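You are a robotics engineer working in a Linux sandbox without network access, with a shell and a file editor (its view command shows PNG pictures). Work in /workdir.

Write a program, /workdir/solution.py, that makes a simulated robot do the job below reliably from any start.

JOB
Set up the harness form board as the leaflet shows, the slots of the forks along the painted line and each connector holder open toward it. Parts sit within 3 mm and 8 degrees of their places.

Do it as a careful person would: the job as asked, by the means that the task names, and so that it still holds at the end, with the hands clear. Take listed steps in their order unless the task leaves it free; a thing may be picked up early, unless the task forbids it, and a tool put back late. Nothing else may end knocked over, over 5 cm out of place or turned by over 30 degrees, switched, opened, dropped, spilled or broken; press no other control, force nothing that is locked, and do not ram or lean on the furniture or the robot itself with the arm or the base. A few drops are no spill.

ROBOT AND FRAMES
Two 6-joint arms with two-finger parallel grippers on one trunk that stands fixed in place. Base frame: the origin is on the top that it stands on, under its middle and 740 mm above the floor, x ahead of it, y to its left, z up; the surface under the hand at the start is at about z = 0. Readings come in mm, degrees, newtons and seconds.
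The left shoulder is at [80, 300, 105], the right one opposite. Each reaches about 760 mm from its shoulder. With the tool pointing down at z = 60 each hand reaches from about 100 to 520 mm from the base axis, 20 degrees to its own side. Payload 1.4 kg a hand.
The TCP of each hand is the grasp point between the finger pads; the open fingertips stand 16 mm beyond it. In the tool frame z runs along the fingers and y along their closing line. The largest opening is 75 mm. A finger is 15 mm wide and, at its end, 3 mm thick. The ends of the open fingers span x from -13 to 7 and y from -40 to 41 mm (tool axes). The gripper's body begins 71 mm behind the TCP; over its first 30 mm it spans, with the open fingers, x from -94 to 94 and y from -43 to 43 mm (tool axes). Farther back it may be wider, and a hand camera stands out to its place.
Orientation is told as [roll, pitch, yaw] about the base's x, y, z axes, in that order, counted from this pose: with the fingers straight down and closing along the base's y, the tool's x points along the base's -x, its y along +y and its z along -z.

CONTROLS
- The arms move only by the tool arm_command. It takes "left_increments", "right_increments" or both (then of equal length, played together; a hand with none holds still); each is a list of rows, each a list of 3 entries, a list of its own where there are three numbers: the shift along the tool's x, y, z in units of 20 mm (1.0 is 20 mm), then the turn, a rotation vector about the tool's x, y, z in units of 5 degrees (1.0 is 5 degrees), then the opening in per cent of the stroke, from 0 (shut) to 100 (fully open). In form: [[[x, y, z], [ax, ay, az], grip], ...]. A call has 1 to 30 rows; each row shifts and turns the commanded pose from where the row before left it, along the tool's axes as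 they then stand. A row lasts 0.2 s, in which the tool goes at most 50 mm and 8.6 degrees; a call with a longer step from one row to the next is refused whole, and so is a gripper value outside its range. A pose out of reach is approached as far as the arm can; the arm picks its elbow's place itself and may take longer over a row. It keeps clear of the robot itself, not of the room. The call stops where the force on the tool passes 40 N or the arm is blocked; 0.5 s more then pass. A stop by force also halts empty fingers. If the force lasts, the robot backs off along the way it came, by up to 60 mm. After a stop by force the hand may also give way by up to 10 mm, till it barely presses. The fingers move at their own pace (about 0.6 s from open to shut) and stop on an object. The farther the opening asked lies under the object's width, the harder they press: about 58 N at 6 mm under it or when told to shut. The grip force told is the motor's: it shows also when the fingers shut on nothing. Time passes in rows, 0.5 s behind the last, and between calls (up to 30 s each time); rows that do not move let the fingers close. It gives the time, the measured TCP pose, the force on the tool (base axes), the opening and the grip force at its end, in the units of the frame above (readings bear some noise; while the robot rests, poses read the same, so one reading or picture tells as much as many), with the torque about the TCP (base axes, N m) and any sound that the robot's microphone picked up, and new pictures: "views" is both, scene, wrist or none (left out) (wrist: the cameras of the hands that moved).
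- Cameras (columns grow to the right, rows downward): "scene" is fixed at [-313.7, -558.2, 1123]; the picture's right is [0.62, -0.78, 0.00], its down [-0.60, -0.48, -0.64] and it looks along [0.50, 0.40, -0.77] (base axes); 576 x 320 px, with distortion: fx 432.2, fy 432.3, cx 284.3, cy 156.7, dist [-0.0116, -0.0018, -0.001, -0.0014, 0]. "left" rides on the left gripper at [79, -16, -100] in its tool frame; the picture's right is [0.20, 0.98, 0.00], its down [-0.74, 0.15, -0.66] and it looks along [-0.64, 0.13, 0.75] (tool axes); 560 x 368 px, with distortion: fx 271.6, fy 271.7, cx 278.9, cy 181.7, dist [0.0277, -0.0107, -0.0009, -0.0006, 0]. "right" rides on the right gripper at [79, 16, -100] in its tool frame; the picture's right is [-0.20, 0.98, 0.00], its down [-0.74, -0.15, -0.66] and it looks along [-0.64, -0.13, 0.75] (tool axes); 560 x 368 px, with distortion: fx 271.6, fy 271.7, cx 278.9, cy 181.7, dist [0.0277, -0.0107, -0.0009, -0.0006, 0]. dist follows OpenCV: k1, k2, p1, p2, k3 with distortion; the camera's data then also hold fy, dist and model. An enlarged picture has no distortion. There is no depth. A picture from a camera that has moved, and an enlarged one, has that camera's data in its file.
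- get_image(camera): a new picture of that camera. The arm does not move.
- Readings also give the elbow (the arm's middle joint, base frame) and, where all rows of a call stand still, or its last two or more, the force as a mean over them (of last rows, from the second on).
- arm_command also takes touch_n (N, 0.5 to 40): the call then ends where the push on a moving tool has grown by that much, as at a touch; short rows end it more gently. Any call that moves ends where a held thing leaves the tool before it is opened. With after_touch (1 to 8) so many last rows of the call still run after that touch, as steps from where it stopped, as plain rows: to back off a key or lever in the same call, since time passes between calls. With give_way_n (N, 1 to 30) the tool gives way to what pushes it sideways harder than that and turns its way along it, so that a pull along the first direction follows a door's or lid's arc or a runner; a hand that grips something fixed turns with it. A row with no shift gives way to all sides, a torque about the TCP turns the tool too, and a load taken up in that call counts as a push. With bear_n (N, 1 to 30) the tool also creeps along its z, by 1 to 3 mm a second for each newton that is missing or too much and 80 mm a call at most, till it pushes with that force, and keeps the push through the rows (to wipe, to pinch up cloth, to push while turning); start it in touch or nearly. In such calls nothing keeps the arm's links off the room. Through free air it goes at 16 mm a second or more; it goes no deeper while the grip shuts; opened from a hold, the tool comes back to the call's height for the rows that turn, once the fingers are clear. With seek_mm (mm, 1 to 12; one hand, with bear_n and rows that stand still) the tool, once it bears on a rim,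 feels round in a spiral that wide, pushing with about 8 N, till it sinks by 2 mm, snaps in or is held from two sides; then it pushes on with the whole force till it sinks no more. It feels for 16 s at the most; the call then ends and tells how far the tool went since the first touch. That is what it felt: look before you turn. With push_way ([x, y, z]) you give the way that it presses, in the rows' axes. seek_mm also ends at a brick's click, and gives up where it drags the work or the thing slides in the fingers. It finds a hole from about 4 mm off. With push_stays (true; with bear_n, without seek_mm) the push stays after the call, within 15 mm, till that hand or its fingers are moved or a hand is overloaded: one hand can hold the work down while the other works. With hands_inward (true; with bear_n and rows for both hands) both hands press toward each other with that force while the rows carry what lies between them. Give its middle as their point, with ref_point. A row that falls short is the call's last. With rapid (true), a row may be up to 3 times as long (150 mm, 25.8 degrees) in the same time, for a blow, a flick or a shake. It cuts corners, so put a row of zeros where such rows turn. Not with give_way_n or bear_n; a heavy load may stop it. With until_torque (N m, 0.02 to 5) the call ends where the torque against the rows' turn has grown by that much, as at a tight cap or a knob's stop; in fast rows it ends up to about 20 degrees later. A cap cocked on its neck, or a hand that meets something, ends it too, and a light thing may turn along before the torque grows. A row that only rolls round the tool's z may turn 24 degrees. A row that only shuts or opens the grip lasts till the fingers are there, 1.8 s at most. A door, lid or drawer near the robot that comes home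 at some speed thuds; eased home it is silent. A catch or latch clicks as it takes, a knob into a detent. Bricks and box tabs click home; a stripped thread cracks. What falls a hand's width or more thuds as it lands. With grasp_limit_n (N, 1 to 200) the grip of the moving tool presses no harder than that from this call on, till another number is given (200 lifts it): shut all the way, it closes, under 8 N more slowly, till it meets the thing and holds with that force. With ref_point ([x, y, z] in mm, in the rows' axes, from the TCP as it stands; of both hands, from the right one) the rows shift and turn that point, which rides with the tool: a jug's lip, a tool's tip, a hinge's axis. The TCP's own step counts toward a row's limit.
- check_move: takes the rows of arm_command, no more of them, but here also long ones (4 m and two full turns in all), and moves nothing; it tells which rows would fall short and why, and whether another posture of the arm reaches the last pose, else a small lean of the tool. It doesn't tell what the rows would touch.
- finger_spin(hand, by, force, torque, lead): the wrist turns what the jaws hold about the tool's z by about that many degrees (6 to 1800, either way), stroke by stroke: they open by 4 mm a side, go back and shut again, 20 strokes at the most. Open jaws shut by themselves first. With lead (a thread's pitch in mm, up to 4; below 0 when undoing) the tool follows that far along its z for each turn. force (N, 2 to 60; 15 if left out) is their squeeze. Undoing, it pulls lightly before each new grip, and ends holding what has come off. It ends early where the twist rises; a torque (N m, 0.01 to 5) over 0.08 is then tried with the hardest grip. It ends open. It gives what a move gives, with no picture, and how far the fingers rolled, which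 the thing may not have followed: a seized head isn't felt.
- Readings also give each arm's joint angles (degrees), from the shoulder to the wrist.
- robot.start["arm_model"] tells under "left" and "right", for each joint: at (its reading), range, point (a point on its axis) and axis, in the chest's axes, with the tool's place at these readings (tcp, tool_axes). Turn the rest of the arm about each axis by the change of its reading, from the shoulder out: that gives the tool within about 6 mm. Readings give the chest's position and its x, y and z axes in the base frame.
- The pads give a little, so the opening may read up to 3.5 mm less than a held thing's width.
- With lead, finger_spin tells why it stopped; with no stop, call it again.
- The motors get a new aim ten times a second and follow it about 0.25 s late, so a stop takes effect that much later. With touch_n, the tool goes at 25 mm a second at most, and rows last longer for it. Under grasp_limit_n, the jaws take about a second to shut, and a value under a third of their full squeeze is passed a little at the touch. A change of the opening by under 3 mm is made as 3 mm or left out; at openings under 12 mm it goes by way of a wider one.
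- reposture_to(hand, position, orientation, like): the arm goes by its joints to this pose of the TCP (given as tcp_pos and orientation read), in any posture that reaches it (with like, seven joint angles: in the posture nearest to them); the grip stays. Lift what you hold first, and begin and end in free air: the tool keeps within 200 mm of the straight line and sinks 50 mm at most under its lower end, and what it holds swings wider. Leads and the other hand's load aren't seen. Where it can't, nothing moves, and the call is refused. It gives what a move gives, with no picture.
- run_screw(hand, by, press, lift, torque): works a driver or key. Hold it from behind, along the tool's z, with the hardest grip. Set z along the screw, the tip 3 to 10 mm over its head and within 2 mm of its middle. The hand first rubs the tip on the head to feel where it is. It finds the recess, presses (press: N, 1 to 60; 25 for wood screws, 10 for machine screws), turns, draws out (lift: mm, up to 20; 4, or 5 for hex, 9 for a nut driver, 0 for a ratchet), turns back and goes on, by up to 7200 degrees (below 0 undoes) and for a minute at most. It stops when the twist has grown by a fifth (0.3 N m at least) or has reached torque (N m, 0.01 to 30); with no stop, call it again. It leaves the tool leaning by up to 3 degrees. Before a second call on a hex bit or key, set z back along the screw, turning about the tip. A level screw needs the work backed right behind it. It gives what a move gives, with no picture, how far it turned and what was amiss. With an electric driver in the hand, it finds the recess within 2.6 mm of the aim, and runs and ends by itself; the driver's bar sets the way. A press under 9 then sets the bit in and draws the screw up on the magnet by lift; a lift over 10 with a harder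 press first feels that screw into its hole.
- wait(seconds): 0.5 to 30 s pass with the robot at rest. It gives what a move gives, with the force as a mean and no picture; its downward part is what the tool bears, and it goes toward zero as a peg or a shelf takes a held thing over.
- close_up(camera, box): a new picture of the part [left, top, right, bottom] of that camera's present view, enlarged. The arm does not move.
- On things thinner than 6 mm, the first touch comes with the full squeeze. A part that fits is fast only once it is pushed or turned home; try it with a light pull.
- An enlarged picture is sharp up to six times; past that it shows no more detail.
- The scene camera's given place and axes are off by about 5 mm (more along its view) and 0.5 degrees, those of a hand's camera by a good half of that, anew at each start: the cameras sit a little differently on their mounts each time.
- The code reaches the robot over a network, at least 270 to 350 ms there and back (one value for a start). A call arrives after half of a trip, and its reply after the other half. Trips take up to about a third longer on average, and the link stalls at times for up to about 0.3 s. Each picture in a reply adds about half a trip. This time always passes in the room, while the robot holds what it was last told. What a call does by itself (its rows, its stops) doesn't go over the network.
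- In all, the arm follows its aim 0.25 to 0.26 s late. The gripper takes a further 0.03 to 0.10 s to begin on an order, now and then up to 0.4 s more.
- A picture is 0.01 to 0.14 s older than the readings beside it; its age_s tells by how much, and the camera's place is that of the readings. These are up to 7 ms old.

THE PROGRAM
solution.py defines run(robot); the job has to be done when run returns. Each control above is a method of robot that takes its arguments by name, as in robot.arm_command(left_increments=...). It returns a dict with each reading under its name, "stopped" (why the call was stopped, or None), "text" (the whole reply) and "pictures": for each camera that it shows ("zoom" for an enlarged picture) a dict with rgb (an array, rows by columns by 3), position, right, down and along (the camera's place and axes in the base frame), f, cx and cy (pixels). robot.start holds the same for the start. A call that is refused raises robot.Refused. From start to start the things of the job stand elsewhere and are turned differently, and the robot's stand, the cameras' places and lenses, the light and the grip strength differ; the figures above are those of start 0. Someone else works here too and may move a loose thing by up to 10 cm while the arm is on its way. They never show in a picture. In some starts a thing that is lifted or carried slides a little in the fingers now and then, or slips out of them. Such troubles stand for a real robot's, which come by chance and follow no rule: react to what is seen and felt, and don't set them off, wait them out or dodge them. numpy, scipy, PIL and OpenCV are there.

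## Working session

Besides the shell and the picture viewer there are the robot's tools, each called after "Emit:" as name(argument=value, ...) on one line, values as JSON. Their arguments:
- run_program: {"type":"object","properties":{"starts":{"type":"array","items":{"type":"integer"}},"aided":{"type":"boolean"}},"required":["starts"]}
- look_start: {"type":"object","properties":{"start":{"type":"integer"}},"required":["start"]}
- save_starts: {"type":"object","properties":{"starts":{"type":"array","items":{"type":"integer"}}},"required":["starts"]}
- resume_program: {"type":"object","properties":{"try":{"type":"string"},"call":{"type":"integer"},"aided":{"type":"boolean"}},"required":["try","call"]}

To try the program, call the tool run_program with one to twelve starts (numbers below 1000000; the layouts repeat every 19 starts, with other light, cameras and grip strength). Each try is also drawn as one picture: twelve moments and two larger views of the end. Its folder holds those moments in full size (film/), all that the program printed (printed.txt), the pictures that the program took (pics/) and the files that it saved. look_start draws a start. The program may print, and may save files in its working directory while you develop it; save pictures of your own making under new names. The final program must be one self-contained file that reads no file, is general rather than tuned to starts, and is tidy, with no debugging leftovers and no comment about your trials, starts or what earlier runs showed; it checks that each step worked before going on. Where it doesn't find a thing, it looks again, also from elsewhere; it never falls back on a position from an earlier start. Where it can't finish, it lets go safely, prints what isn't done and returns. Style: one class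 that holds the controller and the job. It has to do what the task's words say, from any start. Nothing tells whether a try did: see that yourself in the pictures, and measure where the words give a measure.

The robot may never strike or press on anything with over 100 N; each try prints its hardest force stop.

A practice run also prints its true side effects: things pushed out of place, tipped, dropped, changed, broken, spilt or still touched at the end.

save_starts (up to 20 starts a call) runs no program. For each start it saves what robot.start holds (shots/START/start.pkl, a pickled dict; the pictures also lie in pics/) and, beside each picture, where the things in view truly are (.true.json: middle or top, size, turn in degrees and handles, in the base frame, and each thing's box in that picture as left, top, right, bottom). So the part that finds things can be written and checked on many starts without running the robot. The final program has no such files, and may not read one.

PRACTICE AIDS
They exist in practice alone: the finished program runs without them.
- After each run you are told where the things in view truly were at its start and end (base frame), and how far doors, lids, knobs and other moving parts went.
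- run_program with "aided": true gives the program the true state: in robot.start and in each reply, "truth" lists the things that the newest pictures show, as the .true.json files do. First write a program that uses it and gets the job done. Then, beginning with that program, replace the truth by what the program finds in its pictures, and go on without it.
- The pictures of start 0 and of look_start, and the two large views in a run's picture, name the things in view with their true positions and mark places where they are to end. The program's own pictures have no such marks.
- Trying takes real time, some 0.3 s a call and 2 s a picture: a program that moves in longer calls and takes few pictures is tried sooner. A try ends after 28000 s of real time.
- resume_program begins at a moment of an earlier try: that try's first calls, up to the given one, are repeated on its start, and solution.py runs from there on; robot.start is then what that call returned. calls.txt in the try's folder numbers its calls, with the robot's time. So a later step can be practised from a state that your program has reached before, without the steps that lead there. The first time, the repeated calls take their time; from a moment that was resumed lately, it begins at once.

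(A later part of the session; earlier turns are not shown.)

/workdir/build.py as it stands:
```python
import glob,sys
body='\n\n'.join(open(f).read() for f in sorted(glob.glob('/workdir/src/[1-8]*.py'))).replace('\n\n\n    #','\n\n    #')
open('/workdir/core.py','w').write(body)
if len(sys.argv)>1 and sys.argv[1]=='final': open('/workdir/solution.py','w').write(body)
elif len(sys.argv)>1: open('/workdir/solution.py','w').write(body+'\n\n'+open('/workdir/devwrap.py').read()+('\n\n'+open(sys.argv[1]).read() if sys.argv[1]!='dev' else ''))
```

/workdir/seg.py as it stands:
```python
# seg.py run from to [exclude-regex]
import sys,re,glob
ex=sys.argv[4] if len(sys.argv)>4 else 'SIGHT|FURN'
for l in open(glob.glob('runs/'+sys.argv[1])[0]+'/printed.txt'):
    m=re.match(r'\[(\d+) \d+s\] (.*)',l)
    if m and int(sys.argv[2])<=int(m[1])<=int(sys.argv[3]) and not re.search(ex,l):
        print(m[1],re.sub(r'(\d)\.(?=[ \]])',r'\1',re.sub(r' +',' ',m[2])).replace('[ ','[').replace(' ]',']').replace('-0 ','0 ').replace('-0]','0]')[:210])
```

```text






























































































































































































































































































































































































































































































































































































































































































































































































































































































































































































































































































































































































































































































































































































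































































































































































































































































































































































































































































































































































































































































































































































































































































































































































































































































































































calls 359 pics 123 sim 549s real 551s (robot 390s)

start 7004: the program ran to its end; ended at 695 s after 444 calls; force stops 0; side effects: none; picture: runs/031_start7004/film.png
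truly, at the start (base frame, mm): routing fork middle [166.0, 191.0, 31.0], turned -127.0 degrees; routing fork middle [156.0, -72.0, 31.0], turned 39.0 degrees; routing fork middle [461.0, -268.0, 13.0], turned -41.0 degrees; routing fork middle [379.0, -488.0, 31.0], turned -100.0 degrees; corner post middle [437.0, 282.0, 31.0], turned -169.0 degrees; corner post middle [485.0, 253.0, 31.0], turned -26.0 degrees; corner post middle [320.0, -301.0, 31.0], turned -176.0 degrees; red connector holder middle [195.0, 103.0, 22.0], turned 87.0 degrees; green connector holder middle [476.0, -211.0, 16.0], turned 119.0 degrees; black connector holder middle [206.0, -425.0, 22.0], turned -141.0 degrees; peg block middle [417.0, -386.0, 11.0], turned -81.0 degrees; peg block middle [331.0, 200.0, 11.0], turned -87.0 degrees; form board leaflet middle [623.0, -12.0, 133.0], turned -89.0 degrees; red fuse middle [370.0, -660.0, 25.0], turned -87.0 degrees; green fuse middle [320.0, -662.0, 25.0], turned -87.0 degrees; fuse block middle [320.0, -662.0, 10.0], turned -87.0 degrees
truly, at the end (base frame, mm): routing fork middle [257.0, -100.0, 36.0], turned -87.0 degrees; routing fork middle [323.0, -18.0, 36.0], turned 93.0 degrees; routing fork middle [328.0, -96.0, 36.0], turned -87.0 degrees; routing fork middle [262.0, -178.0, 36.0], turned 94.0 degrees; corner post middle [253.0, -22.0, 36.0], turned -175.0 degrees; corner post middle [332.0, -174.0, 36.0], turned -87.0 degrees; corner post middle [402.0, -170.0, 36.0], turned -178.0 degrees; red connector holder middle [318.0, 59.0, 27.0], turned -87.0 degrees; green connector holder middle [406.0, -248.0, 27.0], turned 93.0 degrees; black connector holder middle [266.0, -256.0, 27.0], turned 93.0 degrees; peg block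 middle [331.0, 200.0, 11.0], turned -87.0 degrees; peg block middle [417.0, -386.0, 11.0], turned -81.0 degrees; yellow fuse middle [268.0, -625.0, 25.0], turned -87.0 degrees















































































































































































































































































































































































































































































































































































































































































































































































































































































































































































































































































































































































































































































































































































































































































































































































































































































































































































































































































































































































































































































































































































































































































































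

































































































































































































































calls 444 pics 143 sim 695s real 681s (robot 494s)

start 7005: the program ran to its end; ended at 657 s after 410 calls; force stops 0; side effects: none; picture: runs/031_start7005/film.png
truly, at the start (base frame, mm): routing fork middle [465.0, 246.0, 31.0], turned 39.0 degrees; routing fork middle [490.0, 141.0, 31.0], turned -132.0 degrees; routing fork middle [193.0, -189.0, 31.0], turned 46.0 degrees; routing fork middle [482.0, 29.0, 31.0], turned -101.0 degrees; corner post middle [169.0, 108.0, 11.0], turned 98.0 degrees; corner post middle [471.0, 376.0, 31.0], turned -54.0 degrees; corner post middle [528.0, -183.0, 31.0], turned -74.0 degrees; red connector holder middle [301.0, 449.0, 22.0], turned -109.0 degrees; green connector holder middle [426.0, -417.0, 22.0], turned 32.0 degrees; black connector holder middle [337.0, -218.0, 16.0], turned 104.0 degrees; peg block middle [391.0, -297.0, 11.0], turned -84.0 degrees; peg block middle [335.0, 291.0, 11.0], turned -84.0 degrees; orange fuse middle [403.0, -526.0, 25.0], turned -84.0 degrees; green fuse middle [354.0, -531.0, 25.0], turned -84.0 degrees; yellow fuse middle [304.0, -536.0, 25.0], turned -84.0 degrees; red fuse middle [407.0, -566.0, 25.0], turned -84.0 degrees
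truly, at the end (base frame, mm): routing fork middle [273.0, -12.0, 36.0], turned -84.0 degrees; routing fork middle [336.0, 73.0, 36.0], turned -85.0 degrees; routing fork middle [281.0, -89.0, 36.0], turned 96.0 degrees; routing fork middle [343.0, -5.0, 36.0], turned -85.0 degrees; corner post middle [420.0, -76.0, 36.0], turned 5.0 degrees; corner post middle [266.0, 66.0, 36.0], turned -88.0 degrees; corner post middle [350.0, -82.0, 36.0], turned -86.0 degrees; red connector holder middle [328.0, 151.0, 27.0], turned -84.0 degrees; green connector holder middle [428.0, -153.0, 27.0], turned 95.0 degrees; black connector holder middle [288.0, -167.0, 27.0], turned 96.0 degrees; peg block middle [335.0, 291.0, 11.0], turned -84.0 degrees; peg block middle [391.0, -297.0, 11.0], turned -84.0 degrees; yellow fuse middle [304.0, -536.0, 25.0], turned -84.0 degrees; green fuse middle [354.0, -531.0, 25.0], turned -84.0 degrees; orange fuse middle [403.0, -526.0, 25.0], turned -84.0 degrees; yellow fuse middle [308.0, -576.0, 25.0], turned -84.0 degrees
















































































































































































































































































































































































































































































































































































































































































































































































































































































































































































































































































































































































































































































































































































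
































































































































































































































































































































































































































































































































































































































































































































































































































































































































































































































































































































































calls 410 pics 136 sim 657s real 679s (robot 468s)

start 7006: the program ran to its end; ended at 685 s after 427 calls; force stops 0; side effects: none; picture: runs/031_start7006/film.png
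truly, at the start (base frame, mm): routing fork middle [247.0, 337.0, 13.0], turned -4.0 degrees; routing fork middle [125.0, 149.0, 31.0], turned -131.0 degrees; routing fork middle [125.0, 0.0, 31.0], turned 50.0 degrees; routing fork middle [334.0, -294.0, 31.0], turned 91.0 degrees; corner post middle [174.0, 112.0, 31.0], turned -57.0 degrees; corner post middle [126.0, -143.0, 31.0], turned -102.0 degrees; red connector holder middle [416.0, 311.0, 16.0], turned -58.0 degrees; green connector holder middle [297.0, -109.0, 17.0], turned -45.0 degrees; black connector holder middle [435.0, -159.0, 22.0], turned -166.0 degrees; peg block middle [359.0, 397.0, 11.0], turned -96.0 degrees; peg block middle [297.0, -190.0, 11.0], turned -96.0 degrees; orange fuse middle [263.0, -418.0, 25.0], turned -96.0 degrees; red fuse middle [259.0, -458.0, 25.0], turned -96.0 degrees; green fuse middle [213.0, -413.0, 25.0], turned -96.0 degrees; green fuse middle [209.0, -452.0, 25.0], turned -96.0 degrees; blue fuse middle [255.0, -497.0, 25.0], turned -96.0 degrees
truly, at the end (base frame, mm): routing fork middle [239.0, 113.0, 36.0], turned -96.0 degrees; routing fork middle [316.0, 183.0, 36.0], turned -96.0 degrees; routing fork middle [308.0, 105.0, 36.0], turned 84.0 degrees; routing fork middle [231.0, 35.0, 36.0], turned 84.0 degrees; corner post middle [247.0, 190.0, 36.0], turned -6.0 degrees; corner post middle [300.0, 28.0, 36.0], turned -97.0 degrees; corner post middle [369.0, 20.0, 36.0], turned -96.0 degrees; red connector holder middle [324.0, 261.0, 27.0], turned -96.0 degrees; green connector holder middle [361.0, -57.0, 27.0], turned 84.0 degrees; black connector holder middle [222.0, -42.0, 27.0], turned 84.0 degrees; orange fuse middle [263.0, -418.0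, 25.0], turned -96.0 degrees; green fuse middle [213.0, -413.0, 25.0], turned -96.0 degrees; yellow fuse middle [164.0, -407.0, 25.0], turned -96.0 degrees; red fuse middle [259.0, -458.0, 25.0], turned -96.0 degrees; green fuse middle [209.0, -452.0, 25.0], turned -96.0 degrees; peg block middle [297.0, -190.0, 11.0], turned -96.0 degrees









































































































































































































































































































































































































































































































































































































































































































































































































































































































































































































































































































































































































































































































































































































































































































































































































































































































































































































































































































































































































































































































































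







































































































































































































































































































































































































calls 427 pics 142 sim 685s real 675s (robot 487s)

start 7007: the program ran to its end; ended at 774 s after 483 calls; force stops 0; side effects: none; picture: runs/031_start7007/film.png
truly, at the start (base frame, mm): routing fork middle [570.0, 592.0, 31.0], turned -92.0 degrees; routing fork middle [176.0, 548.0, 31.0], turned 4.0 degrees; routing fork middle [192.0, -51.0, 31.0], turned -102.0 degrees; routing fork middle [479.0, 131.0, 31.0], turned -17.0 degrees; corner post middle [100.0, 501.0, 31.0], turned 112.0 degrees; corner post middle [505.0, 683.0, 31.0], turned -135.0 degrees; corner post middle [313.0, -91.0, 31.0], turned 36.0 degrees; red connector holder middle [502.0, 294.0, 22.0], turned 73.0 degrees; green connector holder middle [218.0, 77.0, 15.0], turned -123.0 degrees; black connector holder middle [177.0, 234.0, 15.0], turned 74.0 degrees; red fuse middle [301.0, -260.0, 25.0], turned -95.0 degrees; orange fuse middle [305.0, -220.0, 25.0], turned -95.0 degrees; green fuse middle [251.0, -255.0, 25.0], turned -95.0 degrees; green fuse middle [255.0, -216.0, 25.0], turned -95.0 degrees; fuse block middle [251.0, -255.0, 10.0], turned -95.0 degrees; fuse box cover middle [344.0, -469.0, 31.0], turned -95.0 degrees
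truly, at the end (base frame, mm): routing fork middle [344.0, 382.0, 36.0], turned -95.0 degrees; routing fork middle [268.0, 310.0, 36.0], turned -95.0 degrees; routing fork middle [337.0, 304.0, 36.0], turned -95.0 degrees; routing fork middle [262.0, 233.0, 36.0], turned -95.0 degrees; corner post middle [331.0, 227.0, 36.0], turned 86.0 degrees; corner post middle [274.0, 388.0, 36.0], turned 176.0 degrees; corner post middle [401.0, 221.0, 36.0], turned 85.0 degrees; red connector holder middle [350.0, 460.0, 27.0], turned -94.0 degrees; green connector holder middle [394.0, 143.0, 27.0], turned 85.0 degrees; black connector holder middle [255.0, 155.0, 27.0], turned 85.0 degrees; orange fuse middle [248.0, -295.0, 25.0], turned -95.0 degrees; green fuse middle [251.0, -255.0, 25.0], turned -95.0 degrees; yellow fuse middle [198.0, -291.0, 25.0], turned -95.0 degrees; red fuse middle [301.0, -260.0, 25.0], turned -95.0 degrees; yellow fuse middle [202.0, -251.0, 25.0], turned -95.0 degrees; green fuse middle [255.0, -216.0, 25.0], turned -95.0 degrees













































































































































































































































































































































































































































































































































































































































































































































































































































































































































































































































































































































































































































































































































































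



































































































































































































































































































































































































































































































































































































































































































































































































































































































































































































































































































































































calls 483 pics 162 sim 774s real 779s (robot 562s)

start 7008: the program ran to its end; ended at 745 s after 483 calls; force stops 0; side effects: none; picture: runs/031_start7008/film.png
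truly, at the start (base frame, mm): routing fork middle [166.0, 426.0, 31.0], turned 62.0 degrees; routing fork middle [389.0, 324.0, 31.0], turned 74.0 degrees; routing fork middle [389.0, -323.0, 31.0], turned 13.0 degrees; routing fork middle [208.0, -125.0, 31.0], turned -66.0 degrees; corner post middle [169.0, 222.0, 11.0], turned 109.0 degrees; corner post middle [456.0, 315.0, 31.0], turned 57.0 degrees; corner post middle [224.0, -70.0, 31.0], turned -16.0 degrees; red connector holder middle [463.0, 368.0, 22.0], turned 112.0 degrees; green connector holder middle [580.0, -226.0, 22.0], turned -31.0 degrees; black connector holder middle [452.0, -98.0, 22.0], turned 103.0 degrees; orange fuse middle [385.0, -420.0, 25.0], turned -85.0 degrees; peg block middle [374.0, -190.0, 11.0], turned -85.0 degrees; peg block middle [320.0, 397.0, 11.0], turned -85.0 degrees; green fuse middle [335.0, -425.0, 25.0], turned -85.0 degrees; red fuse middle [388.0, -460.0, 25.0], turned -85.0 degrees; green fuse middle [339.0, -465.0, 25.0], turned -85.0 degrees
truly, at the end (base frame, mm): routing fork middle [320.0, 180.0, 36.0], turned -85.0 degrees; routing fork middle [257.0, 95.0, 36.0], turned 95.0 degrees; routing fork middle [265.0, 17.0, 36.0], turned 95.0 degrees; routing fork middle [327.0, 102.0, 36.0], turned -84.0 degrees; corner post middle [250.0, 173.0, 36.0], turned -85.0 degrees; corner post middle [334.0, 24.0, 36.0], turned 6.0 degrees; corner post middle [404.0, 30.0, 36.0], turned 6.0 degrees; red connector holder middle [313.0, 257.0, 27.0], turned -85.0 degrees; green connector holder middle [411.0, -47.0, 27.0], turned 95.0 degrees; black connector holder middle [272.0, -60.0, 27.0], turned 95.0 degrees; yellow fuse middle [285.0, -429.0, 25.0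], turned -85.0 degrees; peg block middle [320.0, 397.0, 11.0], turned -85.0 degrees; orange fuse middle [385.0, -420.0, 25.0], turned -85.0 degrees; peg block middle [374.0, -190.0, 11.0], turned -85.0 degrees; fuse block middle [339.0, -465.0, 10.0], turned -85.0 degrees














































































































































































































































































































































































































































































































































































































































































































































































































































































































































































































































































































































































































































































































































































































































































































































































































































































































































































































































































































































































































































































































































































































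


































































































































































































































































































































calls 483 pics 157 sim 744s real 709s (robot 516s)

start 7009: the program ran to its end; ended at 830 s after 509 calls; force stops 0; side effects: none; picture: runs/031_start7009/film.png
truly, at the start (base frame, mm): routing fork middle [381.0, 259.0, 31.0], turned -76.0 degrees; routing fork middle [431.0, -11.0, 31.0], turned 54.0 degrees; routing fork middle [402.0, -351.0, 31.0], turned -21.0 degrees; routing fork middle [389.0, -560.0, 31.0], turned -71.0 degrees; corner post middle [322.0, 257.0, 31.0], turned 78.0 degrees; corner post middle [463.0, -301.0, 31.0], turned 47.0 degrees; red connector holder middle [118.0, 106.0, 22.0], turned -21.0 degrees; green connector holder middle [475.0, -180.0, 16.0], turned -6.0 degrees; black connector holder middle [257.0, -371.0, 15.0], turned 48.0 degrees; peg block middle [373.0, -426.0, 11.0], turned -83.0 degrees; peg block middle [304.0, 160.0, 11.0], turned -83.0 degrees; form board leaflet middle [613.0, -115.0, 133.0], turned -92.0 degrees; orange fuse middle [390.0, -656.0, 25.0], turned -83.0 degrees; green fuse middle [340.0, -661.0, 25.0], turned -83.0 degrees; yellow fuse middle [290.0, -667.0, 25.0], turned -83.0 degrees; red fuse middle [394.0, -695.0, 25.0], turned -83.0 degrees
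truly, at the end (base frame, mm): routing fork middle [309.0, -58.0, 36.0], turned -85.0 degrees; routing fork middle [249.0, -143.0, 36.0], turned 97.0 degrees; routing fork middle [258.0, -221.0, 36.0], turned -83.0 degrees; routing fork middle [319.0, -135.0, 36.0], turned 97.0 degrees; corner post middle [240.0, -66.0, 36.0], turned 8.0 degrees; corner post middle [328.0, -213.0, 36.0], turned 98.0 degrees; corner post middle [397.0, -205.0, 36.0], turned 97.0 degrees; red connector holder middle [300.0, 20.0, 27.0], turned -83.0 degrees; green connector holder middle [407.0, -282.0, 27.0], turned 96.0 degrees; black connector holder middle [267.0, -299.0, 27.0], turned 97.0 degrees; peg block middle [304.0, 160.0, 11.0], turned -83.0 degrees; peg block middle [373.0, -426.0, 11.0], turned -83.0 degrees











































































































































































































































































































































































































































































































































































































































































































































































































































































































































































































































































































































































































































































































































































































































































































































































































































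





































































































































































































































































































































































































































































































































































































































































































































































































































































































calls 509 pics 165 sim 830s real 792s (robot 569s)

start 7010: the program ran to its end; ended at 615 s after 402 calls; force stops 0; side effects: none; picture: runs/031_start7010/film.png
truly, at the start (base frame, mm): routing fork middle [438.0, 127.0, 31.0], turned -158.0 degrees; routing fork middle [430.0, 246.0, 31.0], turned -118.0 degrees; routing fork middle [76.0, -139.0, 31.0], turned 170.0 degrees; routing fork middle [174.0, -250.0, 31.0], turned 135.0 degrees; corner post middle [424.0, 418.0, 31.0], turned 5.0 degrees; corner post middle [155.0, 218.0, 31.0], turned -70.0 degrees; corner post middle [459.0, -198.0, 31.0], turned 50.0 degrees; red connector holder middle [364.0, 479.0, 22.0], turned -17.0 degrees; green connector holder middle [252.0, -305.0, 16.0], turned 96.0 degrees; black connector holder middle [421.0, -103.0, 22.0], turned -114.0 degrees; peg block middle [322.0, -208.0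, 11.0], turned -87.0 degrees; peg block middle [287.0, 381.0, 11.0], turned -87.0 degrees; orange fuse middle [326.0, -438.0, 25.0], turned -87.0 degrees; green fuse middle [276.0, -441.0, 25.0], turned -87.0 degrees; red fuse middle [328.0, -478.0, 25.0], turned -87.0 degrees; form board leaflet middle [586.0, 151.0, 133.0], turned -92.0 degrees
truly, at the end (base frame, mm): routing fork middle [285.0, 85.0, 36.0], turned 92.0 degrees; routing fork middle [280.0, 163.0, 36.0], turned 93.0 degrees; routing fork middle [215.0, 81.0, 36.0], turned -87.0 degrees; routing fork middle [220.0, 4.0, 36.0], turned -86.0 degrees; corner post middle [289.0, 8.0, 36.0], turned -87.0 degrees; corner post middle [210.0, 159.0, 36.0], turned -88.0 degrees; corner post middle [359.0, 12.0, 36.0], turned 90.0 degrees; red connector holder middle [276.0, 241.0, 27.0], turned -86.0 degrees; green connector holder middle [364.0, -67.0, 27.0], turned 93.0 degrees; black connector holder middle [224.0, -75.0, 27.0], turned 93.0 degrees; green fuse middle [276.0, -441.0, 25.0], turned -87.0 degrees; yellow fuse middle [226.0, -444.0, 25.0], turned -87.0 degrees; orange fuse middle [326.0, -438.0, 25.0], turned -87.0 degrees; peg block middle [322.0, -208.0, 11.0], turned -87.0 degrees; peg block middle [287.0, 381.0, 11.0], turned -87.0 degrees; green fuse middle [278.0, -481.0, 25.0], turned -87.0 degrees

























































































































































































































































































































































































































































































































































































































































































































































































































































































































































































































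























































































































































































































































































































































































































































































































































































































































































































































































































































































































































































































































































































































































































































































































































































































































































































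calls 402 pics 134 sim 615s real 623s (robot 435s)

start 7011: the program ran to its end; ended at 603 s after 372 calls; force stops 0; side effects: none; picture: runs/031_start7011/film.png
truly, at the start (base frame, mm): routing fork middle [324.0, 457.0, 31.0], turned -38.0 degrees; routing fork middle [575.0, 318.0, 31.0], turned 122.0 degrees; routing fork middle [362.0, -346.0, 31.0], turned 161.0 degrees; routing fork middle [182.0, -157.0, 31.0], turned 178.0 degrees; corner post middle [486.0, 377.0, 31.0], turned 143.0 degrees; corner post middle [294.0, 254.0, 31.0], turned -144.0 degrees; corner post middle [553.0, -262.0, 31.0], turned -25.0 degrees; red connector holder middle [454.0, 234.0, 22.0], turned -72.0 degrees; green connector holder middle [111.0, 30.0, 22.0], turned -19.0 degrees; black connector holder middle [451.0, -361.0, 22.0], turned -101.0 degrees; peg block middle [349.0, 338.0, 11.0], turned -91.0 degrees; peg block middle [335.0, -252.0, 11.0], turned -91.0 degrees; orange fuse middle [319.0, -482.0, 25.0], turned -91.0 degrees; green fuse middle [269.0, -480.0, 25.0], turned -91.0 degrees; red fuse middle [318.0, -522.0, 25.0], turned -91.0 degrees; yellow fuse middle [219.0, -479.0, 25.0], turned -91.0 degrees
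truly, at the end (base frame, mm): routing fork middle [323.0, 121.0, 36.0], turned -92.0 degrees; routing fork middle [250.0, -33.0, 36.0], turned 88.0 degrees; routing fork middle [252.0, 45.0, 36.0], turned -91.0 degrees; routing fork middle [322.0, 44.0, 36.0], turned -90.0 degrees; corner post middle [320.0, -35.0, 36.0], turned 90.0 degrees; corner post middle [254.0, 123.0, 36.0], turned 180.0 degrees; corner post middle [390.0, -36.0, 36.0], turned -4.0 degrees; red connector holder middle [325.0, 199.0, 27.0], turned -92.0 degrees; green connector holder middle [388.0, -115.0, 27.0], turned 89.0 degrees; black connector holder middle [248.0, -111.0, 27.0], turned 89.0 degrees; peg block middle [335.0, -252.0, 11.0], turned -91.0 degrees; peg block middle [349.0, 338.0, 11.0], turned -91.0 degrees; green fuse middle [269.0, -480.0, 25.0], turned -91.0 degrees; yellow fuse middle [219.0, -479.0, 25.0], turned -91.0 degrees; orange fuse middle [319.0, -482.0, 25.0], turned -91.0 degrees; green fuse middle [268.0, -520.0, 25.0], turned -91.0 degrees
















































































































































































































































































































































































































































































































































































































































































































































































































































































































































































































































































































































































































































































































































































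
































































































































































































































































































































































































































































































































































































































































































































































































































































































































































































































































































































































calls 372 pics 123 sim 603s real 585s (robot 421s)

start 7012: the program ran to its end; ended at 639 s after 396 calls; force stops 0; side effects: none; picture: runs/031_start7012/film.png
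truly, at the start (base frame, mm): routing fork middle [471.0, 348.0, 31.0], turned -135.0 degrees; routing fork middle [494.0, 548.0, 31.0], turned 115.0 degrees; routing fork middle [192.0, -165.0, 31.0], turned 177.0 degrees; routing fork middle [312.0, 9.0, 25.0], turned 179.0 degrees; corner post middle [432.0, 437.0, 31.0], turned 12.0 degrees; corner post middle [452.0, 638.0, 31.0], turned 3.0 degrees; corner post middle [496.0, -17.0, 31.0], turned 112.0 degrees; red connector holder middle [134.0, 504.0, 22.0], turned 104.0 degrees; green connector holder middle [324.0, -152.0, 22.0], turned -112.0 degrees; black connector holder middle [89.0, 104.0, 22.0], turned 155.0 degrees; red fuse middle [302.0, -323.0, 25.0], turned -92.0 degrees; blue fuse middle [301.0, -363.0, 25.0], turned -92.0 degrees; green fuse middle [252.0, -322.0, 25.0], turned -92.0 degrees; orange fuse middle [251.0, -362.0, 25.0], turned -92.0 degrees; fuse block middle [252.0, -322.0, 10.0], turned -92.0 degrees; form board leaflet middle [609.0, 256.0, 133.0], turned -95.0 degrees
truly, at the end (base frame, mm): routing fork middle [307.0, 242.0, 36.0], turned -91.0 degrees; routing fork middle [237.0, 244.0, 36.0], turned 88.0 degrees; routing fork middle [235.0, 166.0, 36.0], turned -91.0 degrees; routing fork middle [309.0, 320.0, 36.0], turned -91.0 degrees; corner post middle [305.0, 164.0, 36.0], turned -2.0 degrees; corner post middle [239.0, 322.0, 36.0], turned -2.0 degrees; corner post middle [375.0, 162.0, 36.0], turned 90.0 degrees; red connector holder middle [311.0, 398.0, 27.0], turned -91.0 degrees; green connector holder middle [373.0, 84.0, 27.0], turned 88.0 degrees; black connector holder middle [233.0, 88.0, 27.0], turned 88.0 degrees; green fuse middle [252.0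, -322.0, 25.0], turned -92.0 degrees; green fuse middle [253.0, -282.0, 25.0], turned -92.0 degrees; red fuse middle [302.0, -323.0, 25.0], turned -92.0 degrees; orange fuse middle [303.0, -283.0, 25.0], turned -92.0 degrees; yellow fuse middle [202.0, -321.0, 25.0], turned -92.0 degrees; yellow fuse middle [203.0, -281.0, 25.0], turned -92.0 degrees






























































































































































































































































































































































































































































































































































































































































































































































































































































































































































































































































































































































































































































































































































































































































































































































































































































































































































































































































































































































































































































































































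


















































































































































































































































































































































































































calls 396 pics 134 sim 639s real 623s (robot 451s)
```

```bash
cd /workdir && python build.py final && cmp solution.py sol_029.py && echo same; python rep.py '031_*' | cut -c1-420 | head -70; grep -h -i -o "hardest press[^']*\|leant on[^']*" runs/031_*/printed.txt | sort | uniq -c | sort -rn | head
```

```text
same
031_start7001 i*5 | 82:bla in | 109:gre chk*6 in | 140:gre in | 165:red in | 193:yel(14.0s) in | 219:yel in | 246:yel in | 271:blu(8.9s) in | 299:blu in | 326:blu in | 353:blu_ bed | 378:blu_ held?blu401 in i*4 «calls 434 pics 141 sim 675s real 686s (robot 480s)»
031_start7002 i*3 | 69:bla in | 97:gre in | 122:red in | 147:yel in | 174:yel in | 200:yel in | 226:blu(8.5s) in | 254:blu in | 282:blu in | 309:blu_ bed | 334:blu_ held?blu355 in i*4 «calls 386 pics 128 sim 606s real 599s (robot 430s)»
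031_start7003 i*6 | 72:bla in | 101:gre in | 129:red in | 154:yel in | 179:yel in | 204:yel in | 234:blu(9.8s) in | 259:blu in | 284:blu in | 313:blu in i*3 «calls 359 pics 123 sim 549s real 551s (robot 390s)»
031_start7004 i*2 id?gre60 i*3 | 75:bla in | 104:gre_ in | 130:gre in | 155:red in | 181:yel(10.9s) in | 208:yel in | 236:yel in | 267:blu(6.1s) in | 293:blu in | 318:blu in | 348:blu-NONE NUDGE348 i | 352:blu-NONE NUDGE352 i | 364:blu_ bed | 388:blu_ held?blu414 in i*3 «calls 444 pics 143 sim 695s real 681s (robot 494s)»
031_start7005 i*4 | 79:bla_ NOTIN103 in | 118:gre id?yel133 lose-yel133 in | 146:red in | 173:yel(36.4s) in | 198:yel(14.8s) in | 226:yel_(7.5s) bed | 249:yel_ in | 280:blu in | 306:blu in | 333:blu in | 359:blu held?blu374 held?blu380 in i*3 «calls 410 pics 136 sim 657s real 679s (robot 468s)»
031_start7006 i*5 | 88:bla in | 115:gre_ in | 140:gre in | 166:red_ in | 193:yel(16.8s) in | 218:yel in | 243:yel in | 270:blu in | 295:blu in | 321:blu in | 348:blu_ bed | 373:blu_ in i*4 «calls 427 pics 142 sim 685s real 675s (robot 487s)»
031_start7007 i*6 | 71:bla_ bed i*2 | 103:bla_ in | 131:bla in | 157:gre_ id?gre161 lose-gre161 i | 165:gre_ bed i | 192:gre_ in | 217:gre in | 242:red in | 269:yel in | 295:yel in | 322:yel in | 350:blu in | 379:blu in | 404:blu in | 429:blu held?blu445 held?blu451 in i*5 «calls 483 pics 162 sim 774s real 779s (robot 562s)»
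031_start7008 i | 72:bla in | 100:gre id?gre104 lose-gre104 i | 108:gre-NONE NUDGE108 i*2 | 116:gre-NONE NUDGE116 i | 128:gre-NONE NUDGE128 i | 132:gre-NONE NUDGE132 i | 144:gre_ bed | 167:gre_ in | 193:gre in | 222:red in | 250:yel(10.6s) in | 275:yel in | 301:yel_ bed | 324:yel_ in i | 356:blu in | 381:blu in | 406:blu in | 435:blu in i*2 «calls 483 pics 157 sim 744s real 709s (robot 516s)»
031_start7009 i*2 | 81:bla_ bed i | 111:bla_ chk in i | 144:bla in | 169:gre_ bed | 192:gre_ in | 217:red lose-red223 id?red224 lose-red224 | 224:red_ bed i | 254:red_ in | 281:yel(6.6s) in | 306:yel in | 335:yel_ in | 381:blu in | 412:blu in | 440:blu in | 466:blu in i*2 «calls 509 pics 165 sim 830s real 792s (robot 569s)»
031_start7010 i*8 | 85:bla in | 111:gre_ bed | 134:gre_ in | 161:red in | 186:yel in | 213:yel in | 242:yel in | 269:blu in | 296:blu in | 321:blu in | 349:blu in i*4 «calls 402 pics 134 sim 615s real 623s (robot 435s)»
031_start7011 i*7 | 79:bla in | 107:gre in | 132:red in | 159:yel(7.1s) in | 186:yel in | 214:yel in | 245:blu in | 270:blu in | 297:blu in | 324:blu in i*2 «calls 372 pics 123 sim 603s real 585s (robot 421s)»
031_start7012 i*2 | 69:bla in | 94:gre in | 126:gre in | 156:red in | 182:yel(9.0s) in | 207:yel in | 233:yel in | 258:blu(6.4s) in | 283:blu in | 311:blu in | 343:blu | 347:blu_ in i*4 «calls 396 pics 134 sim 639s real 623s (robot 451s)»
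```

```bash
cd /workdir && python seg.py 031_start7008 98 146 'glide|HELD' | cut -c1-230 | head -50; echo; python seg.py 031_start7009 215 228 'glide' | cut -c1-230 | head -30; echo;  python seg.py 031_start7004 346 366 'glide' | cut -c1-230 | head -30
```

```text
98 RELEASE None []
99 SIGHT right 9 q [48 7 102 60 79 -47] before [0 -0.5 -0.4 -0.1 -0.1 0.1] after [0.1 -0.3 -0.4 -0.1 0 0.1]
100 ID black at [-69.7 -156.4 26.7] tilt 1.4 yaw 89.8 | err [-0.1 -0.5 -0.3] dtilt 1.4 dyaw 0.0 doubt 0.32 lead 0.25 0 dist 186 0.4s
100 FURN [20 -294 0] [20 -295 0] [20 296 0] [20 295 0] leaflet [298 -84 -8] [296 -82 -8]
100 NEXT green 0.3s ('green at [219.2 -346 19.8] tilt 0.0 yaw -36.7 | err [-2.6 3.4 -2.2] dtilt 0.0 dyaw -0.5', array([70., -156]))
100 PLAN green 0.3s 100 ['right lean -35 close 90 tip [0 3 23] -> [0 -156 5] up']
103 SIGHT right 10 q [1 42 59 58 60 -54] before [2.2 0.1 0.7 0.1 0 0] after [1.2 0.2 0.1 0.1 -0.2 0]
103 BLOB right green [228 -422 22] False
104 ID green at [219.7 -346.4 19.8] tilt 0.3 yaw -36.2 | err [-2.1 3.1 -2.2] dtilt 0.3 dyaw 0.0 doubt 5.41 lead -4.61 0 dist 179 2.5s
104 LOSE green [219 -346 20]
104 INSPECT [228 -422 22] 0
107 BLOB right green [216 -425 23] True
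108 ID green at [222 -430.4 16.8] tilt 91.3 yaw 174.3 up [0.02 1 -0.02] | err [-0.4 0.5 1.8] dtilt 1.3 doubt 0.20 lead 0.03 0 dist 224 0.9s
108 FURN [20 -294 0] [20 -295 0] [20 296 0] [20 295 0] leaflet [298 -82 -8] [296 -82 -8]
108 NEXT green 0.0s None
108 NUDGE ('green',) {'by_pushing': False}
108 INSPECT [224 -431 15] 0
112 ID green at [221.3 -434.7 16.7] tilt 90.3 yaw -4.9 up [0 -1 -0.01] | err [-1.1 -3.8 1.7] dtilt 0.3 doubt 0.18 lead 0.17 0 dist 230 1.7s
112 INSPECT [223 -434 15] 1
116 ID green at [222.3 -430.8 15.9] tilt 90.5 yaw -4.9 up [0 -1 -0.01] | err [-0.1 0 0.9] dtilt 0.5 doubt 0.04 lead 0.25 0 dist 222 0.8s
116 FURN [20 -294 0] [20 -295 0] [20 296 0] [20 295 0] leaflet [298 -82 -8] [296 -82 -8]
116 NEXT green 0.0s None
116 NUDGE ('green',) {'by_pushing': True}
124 INSPECT [202 -453 15] 0
128 ID green at [201.8 -453.7 16.3] tilt 90.4 yaw -11.5 up [0 -1 -0.01] | err [-0.6 -2.6 1.3] dtilt 0.4 doubt 0.07 lead 0.25 0 dist 231 0.7s
128 FURN [20 -294 0] [20 -295 0] [20 296 0] [20 295 0] leaflet [298 -82 -8] [296 -82 -8]
128 NEXT green 0.0s None
128 NUDGE ('green',) {'by_pushing': False}
128 INSPECT [203 -455 15] 0
132 ID green at [202.3 -453 15.3] tilt 91.5 yaw -11.7 up [0.02 -1 -0.03] | err [-0.2 -1.9 0.3] dtilt 1.5 doubt 0.23 lead 0.25 0 dist 232 1.3s
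132 FURN [20 -294 0] [20 -295 0] [20 296 0] [20 295 0] leaflet [298 -82 -8] [296 -82 -8]
132 NEXT green 0.0s None
132 NUDGE ('green',) {'by_pushing': True}
140 INSPECT [177 -468 15] 0
144 ID green at [176.9 -470.3 16.5] tilt 90.4 yaw -8.5 up [0.01 -1 -0.01] | err [0.2 -0.4 1.5] dtilt 0.4 doubt 0.07 lead 0.25 0 dist 214 0.3s
144 FURN [20 -294 0] [20 -295 0] [20 296 0] [20 295 0] leaflet [298 -82 -8] [296 -82 -8]
144 NEXT green 0.4s ('green at [177.8 -472.1 14.8] tilt 90.0 yaw -8.5 up [0 -1 0] | err [1.2 -2.2 -0.2] dtilt -0.0', array([70., -156]))
144 PLAN green 0.4s 176 ['right lean -75 close 90 tip [0 5 26] -> [47 -100 35] bed']

215 RELEASE None []
216 SIGHT right 21 q [-14 23 86 84 52 -113] before [0 0.6 -0.2 -0.2 0.1 0.1] after [-0.1 0.5 -0.3 -0.1 0 0.1]
217 ID green at [70.4 -156 26.8] tilt 0.2 yaw 89.7 | err [-0.2 0 -0.2] dtilt 0.2 dyaw 0.4 doubt 0.35 lead 0.25 0 dist 175 0.9s
217 FURN [20 -296 0] [20 -295 0] [20 296 0] [20 295 0] leaflet [300 -4 -10] [295 -14 -9]
217 NEXT red 0.5s ('red at [-171.1 262.9 21.3] tilt 0.0 yaw -27.7 | err [-0.1 -0.2 -0.7] dtilt 0.0 dyaw 0.0', array([0., 156]))
217 PLAN red 0.7s 37 ['left lean 0 close 0 tip [0 0 22] -> [0 156 5] up']
222 SIGHT left 8 q [64 -6 116 71 93 39] before [0.1 -0.2 0.1 0.1 0 0.1] after [0.1 -0.1 0.1 0.1 0 0]
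222 BLOB left red [-198 187 22] True
223 ID red at [-197.6 178.5 14.6] tilt 91.0 yaw -23.7 up [-0.01 -1 -0.02] | err [0.4 -0.2 -0.4] dtilt 1.0 doubt 0.08 lead 0.18 0 dist 205 1.1s
223 LOSE red [-171 263 21]
224 ID red at [-171.1 262.9 21.3] tilt 0.0 yaw -27.7 | err [-0.1 -0.2 -0.7] dtilt 0.0 dyaw 0.0 doubt 5.40 lead -4.60 0 dist 191 4.6s
224 LOSE red [-171 263 21]
224 FURN [20 -296 0] [20 -295 0] [20 296 1] [20 295 0] leaflet [300 -4 -10] [295 -14 -9]
224 NEXT red 1.0s ('red at [-197.7 178.6 14.8] tilt 90.0 yaw -23.7 up [0 -1 0] | err [0.4 -0.1 -0.2] dtilt -0.0', array([0., 156]))
224 PLAN red 1.2s 134 ['right lean -100 close 90 tip [0 5 28] -> [-72 107 35] bed']

346 RELEASE None []
347 SIGHT right 23 q [39 1 108 75 91 -60] before [0.5 -0.1 0.2 -0.1 0 -0.1] after [0.5 -0.1 0.1 -0.1 0 -0.1]
348 ID blue at [-70 -78.1 34.7] tilt 0.4 yaw 89.2 | err [-1.3 0.8 -1.3] dtilt 0.4 dyaw -1.8 doubt 0.41 lead 0.25 0 dist 187 0.3s
348 FURN [72 -294 6] [75 -295 6] [20 296 1] [20 295 0] leaflet [302 64 -2] [301 68 -2]
348 NEXT blue 0.0s None
348 NUDGE ('blue',) {'by_pushing': False}
348 INSPECT [123 -180 13] 0
351 SIGHT right 24 q [0 12 95 56 78 -39] before [0.1 1.2 -0.4 0.2 0.3 0.2] after [0 1.1 -0.4 0.2 0.3 0.1]
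352 ID blue at [123 -179.6 12.9] tilt 89.8 yaw 134.8 up [-0.03 1 0] | err [-2.3 -0.5 -0.1] dtilt -0.2 doubt 0.43 lead 0.25 0 dist 225 0.5s
352 FURN [74 -294 5] [75 -295 6] [20 296 1] [20 295 0] leaflet [302 66 -2] [301 68 -2]
352 NEXT blue 0.1s None
352 NUDGE ('blue',) {'by_pushing': True}
360 INSPECT [149 -165 13] 0
364 ID blue at [134.7 -170.6 11.7] tilt 90.7 yaw 139.3 up [0.03 1 -0.01] | err [-1.1 0.1 -1.3] dtilt 0.7 doubt 0.37 lead 0.25 0 dist 210 0.3s
364 FURN [74 -294 5] [75 -295 6] [20 296 1] [20 295 0] leaflet [302 64 -2] [301 68 -2]
364 NEXT blue 1.0s ('blue at [133.8 -169.8 12.9] tilt 90.0 yaw 139.3 up [0 1 0] | err [-2 0.9 -0.1] dtilt -0.0', array([0., 0]))
364 PLAN blue 1.1s 116 ['right lean -90 close -90 tip [0 -5 26] -> [-190 -446 13] bed']
```

```bash
cd /workdir && cat src/80_run.py; grep -n "def " src/60_work.py
```

```text
def run(robot):
    FormBoardJob(robot).run()
3:    def room_for(self, part, places):
8:    def awkwardness(self, places):
13:    def free_seats(self, part, seats):
18:    def is_at(part, goal):
22:    def is_home(self, part):
25:    def open_goals(self, colour):
29:    def beds(self, part, T):
44:    def plan(self, part, goal, avoid, haste=0):
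91:    def next_move(self, colour, avoid):
104:        def distance(part, T):
114:    def reach_costs(self, arm, tools, avoid):
133:    def room_costs(tight, wide):
137:    def floor_costs(self, spot, shape, tools, widths):
147:    def pose_costs(self, arm, part, tools, widths, avoid):
159:    def opening_at(self, arm, part, T, width):
165:    def place_of(self, arm):
169:    def glide(self, arm, T, step=10, **options):
177:    def approach(self, arm, T, way, heights, tolerance):
190:    def set_fingers(self, arm, opening):
195:    def way_out(T):
199:    def hover(self, arm, T, height, back=0):
205:    def over(self, arm, T, back=0):
211:    def pick(self, part, goal, avoid):
235:    def take(self, arm, part, leg, avoid):
252:    def rise(self, arm, T, height, back=0):
259:    def withdraw(self, arm, T):
263:    def look_in_hand(self, arm, learn=True):
274:    def bring(self, arm, goal, spot, avoid):
294:    def press(self, arm, force, turn=0, rows=4, **options):
301:    def insert(self, arm, spot, attempt):
323:    def put(self, arm, goal, spot, avoid):
343:    def lower(self, arm, T):
349:    def lay_down(self, arm):
361:    def release(self, arm, spot):
367:    def push(self, part):
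392:    def confirm(self, arm, part):
407:    def work_on(self, colour, avoid):
419:    def loosen(self, colour, by_pushing):
430:    def set_parts(self, colour):
441:    def empty_hands(self):
447:    def inspect(self):
459:    def set_up_board(self):
470:    def park_arms(self):
474:    def run(self):
```

```bash
cd /workdir && sed -n 205,500p src/60_work.py
```

```text
    def over(self, arm, T, back=0):
        """Whether the tool is about above T, and back from it along the fingers."""
        now = self.place_of(arm)
        aside = np.cross(now[:3, 3] - apply(T, -back * Z), self.way_out(T))
        return (norm(aside, axis=-1) < 20) & (norm(twist(inv(now) @ T)[..., 3:], axis=-1) < 22)

    def pick(self, part, goal, avoid):
        """Looks at the part from just above, grips it and lifts it; gives the leg that this begins, or None."""
        seen = None
        for attempt in range(12):
            leg = None if self.is_home(part) else self.plan(part, goal, avoid, 5 * attempt if seen else 0)
            if leg is None:
                break
            arm, T = leg.arm, part.T @ leg.grip
            arm.grip = self.opening_at(arm, part, T, leg.width)
            if seen is arm and self.over(arm, T, STAND_OFF):
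                self.take(arm, part, leg, avoid)
                return leg if arm.held else None
            seen = None
            if not self.hover(arm, T, LIFT + 5, STAND_OFF):
                avoid.append((arm, T))
            elif self.examine(arm, self.look(arm, part), part):
                self.place_furniture()
                seen = arm
            else:
                avoid.append((arm, T))
                self.lose(part)
                break
        return None

    def take(self, arm, part, leg, avoid):
        """Goes down from above the part, shuts the fingers and rises; they hold it if they stop at its width."""
        T, opening = part.T @ leg.grip, arm.grip
        out = self.way_out(T)
        self.rise(arm, T, 42)
        arrived = self.approach(arm, T, out, (LIFT, 8), 1.5) and self.approach(arm, T, out, (3, 0), 3)
        reached = T if arrived else self.place_of(arm)
        if arrived or box_distance(apply(reached, FINGERTIP * Z), self.part_box(part)) < -6:
            self.set_fingers(arm, 0)
            if abs(arm.opening + 1 - leg.width) < 4:
                arm.held, part.in_hand, part.width = part, inv(reached) @ part.T, leg.width
                self.glide(arm, pose((LIFT + 2) * Z) @ reached, 6)
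                return
        avoid.append((arm, T))
        self.set_fingers(arm, opening)
        self.withdraw(arm, T)

    def rise(self, arm, T, height, back=0):
        """Moves the tool from near T to a height above it and back along the fingers, as joints and room allow."""
        shifts = height * self.way_out(T) - back * T[:3, 2], (height + back) * Z, (height + back / 2) * Z
        ends = [q for q in (self.raised(arm, arm.drift @ T, shift) for shift in shifts) if q is not None]
        if ends:
            self.follow(arm, [ends[np.argmax(self.clearance(arm, np.array(ends))[0].clip(None, 3))]], 15)

    def withdraw(self, arm, T):
        self.glide(arm, pose(LIFT * self.way_out(T)) @ T, 6)
        self.rise(arm, T, LIFT + 5, STAND_OFF)

    def look_in_hand(self, arm, learn=True):
        """Measures how the held part sits in the fingers, and notes the doubt that is left."""
        part = arm.held
        view = self.look(arm, part, learn)
        near = self.close_up(arm, view, self.middle(part), part)
        tool = self.place_of(arm)
        fit = held_pose(near, part, tool)
        part.doubt = fit.doubt
        if fit.doubt < FAIR_FIT:
            part.in_hand, part.T, part.lead = inv(tool) @ fit.T, fit.T, fit.lead

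    def bring(self, arm, goal, spot, avoid):
        """Carries the held part to just above the spot, or above the next best one; gives that spot, or None."""
        part, seen = arm.held, False
        for _ in range(12):
            cost = self.pose_costs(arm, part, spot[None] @ inv(part.in_hand), part.width, avoid)[0]
            if np.isinf(cost) or self.room_for(part, apply(spot, 25 * Z)) < 20:
                leg = self.plan(part, goal, avoid)
                if leg is None:
                    break
                spot = leg.spot
            T = spot @ inv(part.in_hand)
            if seen and self.over(arm, T):
                return spot
            seen = self.hover(arm, T, LIFT + 10)
            if seen:
                self.look_in_hand(arm)
            else:
                avoid.append((arm, T))
        return None

    def press(self, arm, force, turn=0, rows=4, **options):
        """Presses the held part straight down while turning it about its peg; gives the height of the peg's foot."""
        down, foot = -self.place_of(arm)[2, :3], arm.held.in_hand[:3, 3]
        self.send(arm, [[[0, 0, 0], (turn / rows / 5 * down).tolist(), 0]] * rows,
                  bear_n=force, push_way=down.tolist(), ref_point=foot.tolist(), **options)
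        return apply(self.place_of(arm), foot)[2]

    def insert(self, arm, spot, attempt):
        """Presses the held part's peg into the hole under it, feeling for it if need be; tells whether it went in.

        Under the push a leaning wrist yields and drives the peg the way that the fingers point, so the aim is short.
        """
        part, entered = arm.held, BOARD_TOP - 7
        T, wiggle = spot @ inv(part.in_hand), 10 if KINDS[part.colour] == "post" else 6
        aside = -(2 if attempt else 1.3) * T[:3, 2] * (1, 1, 0) + 1.6 * (attempt > 1) * spin(Z, 90 * attempt)[:3, 0]
        if not self.approach(arm, pose(aside) @ T, Z, (LIFT + 2, PEG_LENGTH + 2.5), 0.7):
            return False
        height = self.press(arm, 7, rows=10)
        for turn in (wiggle, -2 * wiggle, wiggle):
            if height > entered:
                height = self.press(arm, 6, turn)
        if spot[2, 3] + 1 < height < entered:
            self.press(arm, max(20 * T[2, 2] ** 2, 10), rows=6)
        self.look_in_hand(arm, learn=False)
        askew = (twist(part.T)[5] + 45) % 90 - 45
        if in_hole(part.T) and KINDS[part.colour] != "post" and abs(askew) > 2.5:
            self.press(arm, 6, np.clip(askew, -6, 6))
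        return in_hole(part.T)

    def put(self, arm, goal, spot, avoid):
        """Puts the held part in its hole, or where it can be gripped better, and checks how it stands."""
        part = arm.held
        for attempt in range(6):
            spot = self.bring(arm, goal, spot, avoid)
            if spot is None:
                break
            T = spot @ inv(part.in_hand)
            if self.insert(arm, spot, attempt) if in_hole(spot) else self.lower(arm, T):
                self.release(arm, spot)
                break
            self.glide(arm, pose((LIFT + 2) * Z) @ T, 6)
            if attempt and part.doubt >= FAIR_FIT:
                break
            if KINDS[part.colour] == "post":
                part.in_hand = part.in_hand @ spin(Z, 36)
        if arm.held:
            self.lay_down(arm)
        self.confirm(arm, part)

    def lower(self, arm, T):
        """Lowers the held part till it rests on what is under it; tells whether that is at T."""
        self.approach(arm, T, Z, (LIFT, 5), 3)
        self.press(arm, 3, rows=6)
        return self.place_of(arm)[2, 3] < T[2, 3] + 5

    def lay_down(self, arm):
        """Gets rid of the held part on a free patch nearby, whichever way it hangs in the fingers."""
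        part = arm.held
        beds = self.beds(part, spin(Y, 180) @ part.in_hand) + self.beds(part, self.tool(arm) @ part.in_hand)
        costs = self.reach_costs(arm, np.reshape(beds, (-1, 4, 4)) @ inv(part.in_hand), [])
        for i in np.argsort(costs)[:min(12, np.isfinite(costs).sum())]:
            T = beds[i] @ inv(part.in_hand)
            if self.hover(arm, T, LIFT + 10):
                self.lower(arm, T)
                break
        self.release(arm, self.place_of(arm) @ part.in_hand)

    def release(self, arm, spot):
        part, arm.held, T = arm.held, None, self.place_of(arm)
        part.T = spot
        self.set_fingers(arm, self.opening_at(arm, part, T, part.width))
        self.withdraw(arm, T)

    def push(self, part):
        """Pushes a part toward more room with the shut fingertips."""
        middle, corners = self.middle(part), apply(part.T, part.shape.corners)
        ways = apply(spin(Z, np.arange(0, 360, 15)), X)
        places = middle + np.multiply.outer((12, 35), ways)
        room = self.room_for(part, places).clip(None, 60)
        for b in self.supports()[1:] if corners[:, 2].min() < BOARD_TOP / 2 else ():
            room = np.minimum(room, box_distance(places * (1, 1, 0), b))
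        tips = np.array([spin(Z, turn) @ spin(Y, 180 + lean) @ pose(-FINGERTIP * Z)
                         for turn in range(0, 360, 20) for lean in range(-45, 31, 15)])
        for way in ways[np.argsort(0.2 * self.awkwardness(places[1]) - room.sum(0))[:14]]:
            behind = np.r_[(middle + ((corners - middle) @ way).min() * way)[:2], corners[:, 2].min() + 7]
            starts, ends = pose(behind - 14 * way) @ tips, pose(behind + 25 * way) @ tips
            costs = np.array([self.pose_costs(arm, None, starts, 0, []) + self.pose_costs(arm, part, ends, 0, [])
                              for arm in self.arms])
            for choice in np.argsort(costs, axis=None)[:min(3, np.isfinite(costs).sum())]:
                arm, i = self.arms[choice // len(tips)], choice % len(tips)
                arm.grip = 0
                if self.hover(arm, starts[i], LIFT + 40) and self.approach(arm, starts[i], Z, (LIFT, 4, 0), 3):
                    self.glide(arm, ends[i], 3)
                    self.withdraw(arm, self.place_of(arm))
                    part.T, part.lead = pose(30 * way) @ part.T, 0
                    self.confirm(None, part)
                    return

    def confirm(self, arm, part):
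        """Looks at a part till its pose is beyond doubt, from other sides if need be."""
        looks, found = [], False
        for attempt in range(4):
            if attempt:
                arm = self.look_at(self.middle(part), looks)
            if arm and self.examine(arm, self.look(arm, part), part):
                found = True
                if part.lead >= CLEAR_LEAD or KINDS[part.colour] != "holder":
                    break
        if not found:
            self.lose(part)

    # ------------------------------------------------------------------------------------------------ the steps

    def work_on(self, colour, avoid):
        """Moves one part for a step of the leaflet; tells whether there was a move to make."""
        self.empty_hands()
        self.survey(25 if colour in self.missing() else 3)
        move = self.next_move(colour, avoid)
        if move:
            part, goal = move
            leg = self.pick(part, goal, avoid)
            if leg:
                self.put(leg.arm, goal, leg.spot, avoid)
        return bool(move)

    def loosen(self, colour, by_pushing):
        """Looks again at the loose parts that hold up a step, or pushes those that are not in a hole."""
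        goals = np.reshape(self.open_goals(colour), (-1, 4, 4))[:, :3, 3]
        self.suspects = [s for s in self.suspects if s.colour in self.missing()]
        for part in [p for p in self.parts if not self.is_home(p)]:
            if part.colour == colour or (norm(goals - self.middle(part), axis=1) < 60).any():
                if by_pushing and not in_hole(part.T):
                    self.push(part)
                else:
                    self.confirm(None, part)

    def set_parts(self, colour):
        """Carries out one step of the leaflet, starting afresh from what is seen after each mishap."""
        avoid, standstills = [], 0
        for _ in range(10 + 6 * len(GOALS[colour])):
            if not self.open_goals(colour) or standstills == 6:
                return
            with reported("Starting the step afresh"):
                if not self.work_on(colour, avoid):
                    avoid, standstills = [], standstills + 1
                    self.loosen(colour, by_pushing=standstills % 2 == 0)

    def empty_hands(self):
        for arm in self.arms:
            if arm.held:
                self.rise(arm, self.place_of(arm), LIFT)
                self.lay_down(arm)

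    def inspect(self):
        """Looks once more at every part that has been set."""
        waiting = [p for p in self.parts if self.is_home(p)]
        while waiting:
            first = waiting.pop(0)
            arm = self.look_at(self.middle(first), [])
            if arm:
                view = self.look(arm)
                waiting = [p for p in waiting if not (p.seen is view and self.examine(arm, view, p))]
                if not self.examine(arm, view, first):
                    self.confirm(None, first)

    def set_up_board(self):
        self.learn_arms()
        self.survey(40)
        for _ in range(3):
            for colour in STEPS:
                self.set_parts(colour)
            with reported("The inspection was cut short"):
                self.inspect()
            if not any(self.open_goals(colour) for colour in STEPS):
                return

    def park_arms(self):
        for arm in self.arms:
            self.park(arm)

    def run(self):
        for stage in (self.set_up_board, self.empty_hands, self.park_arms):
            with reported("Stopped"):
                stage()
        for colour in STEPS:
            if self.open_goals(colour):
                print(f"Not done: {len(self.open_goals(colour))} {colour} {KINDS[colour]}(s) not set")
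```

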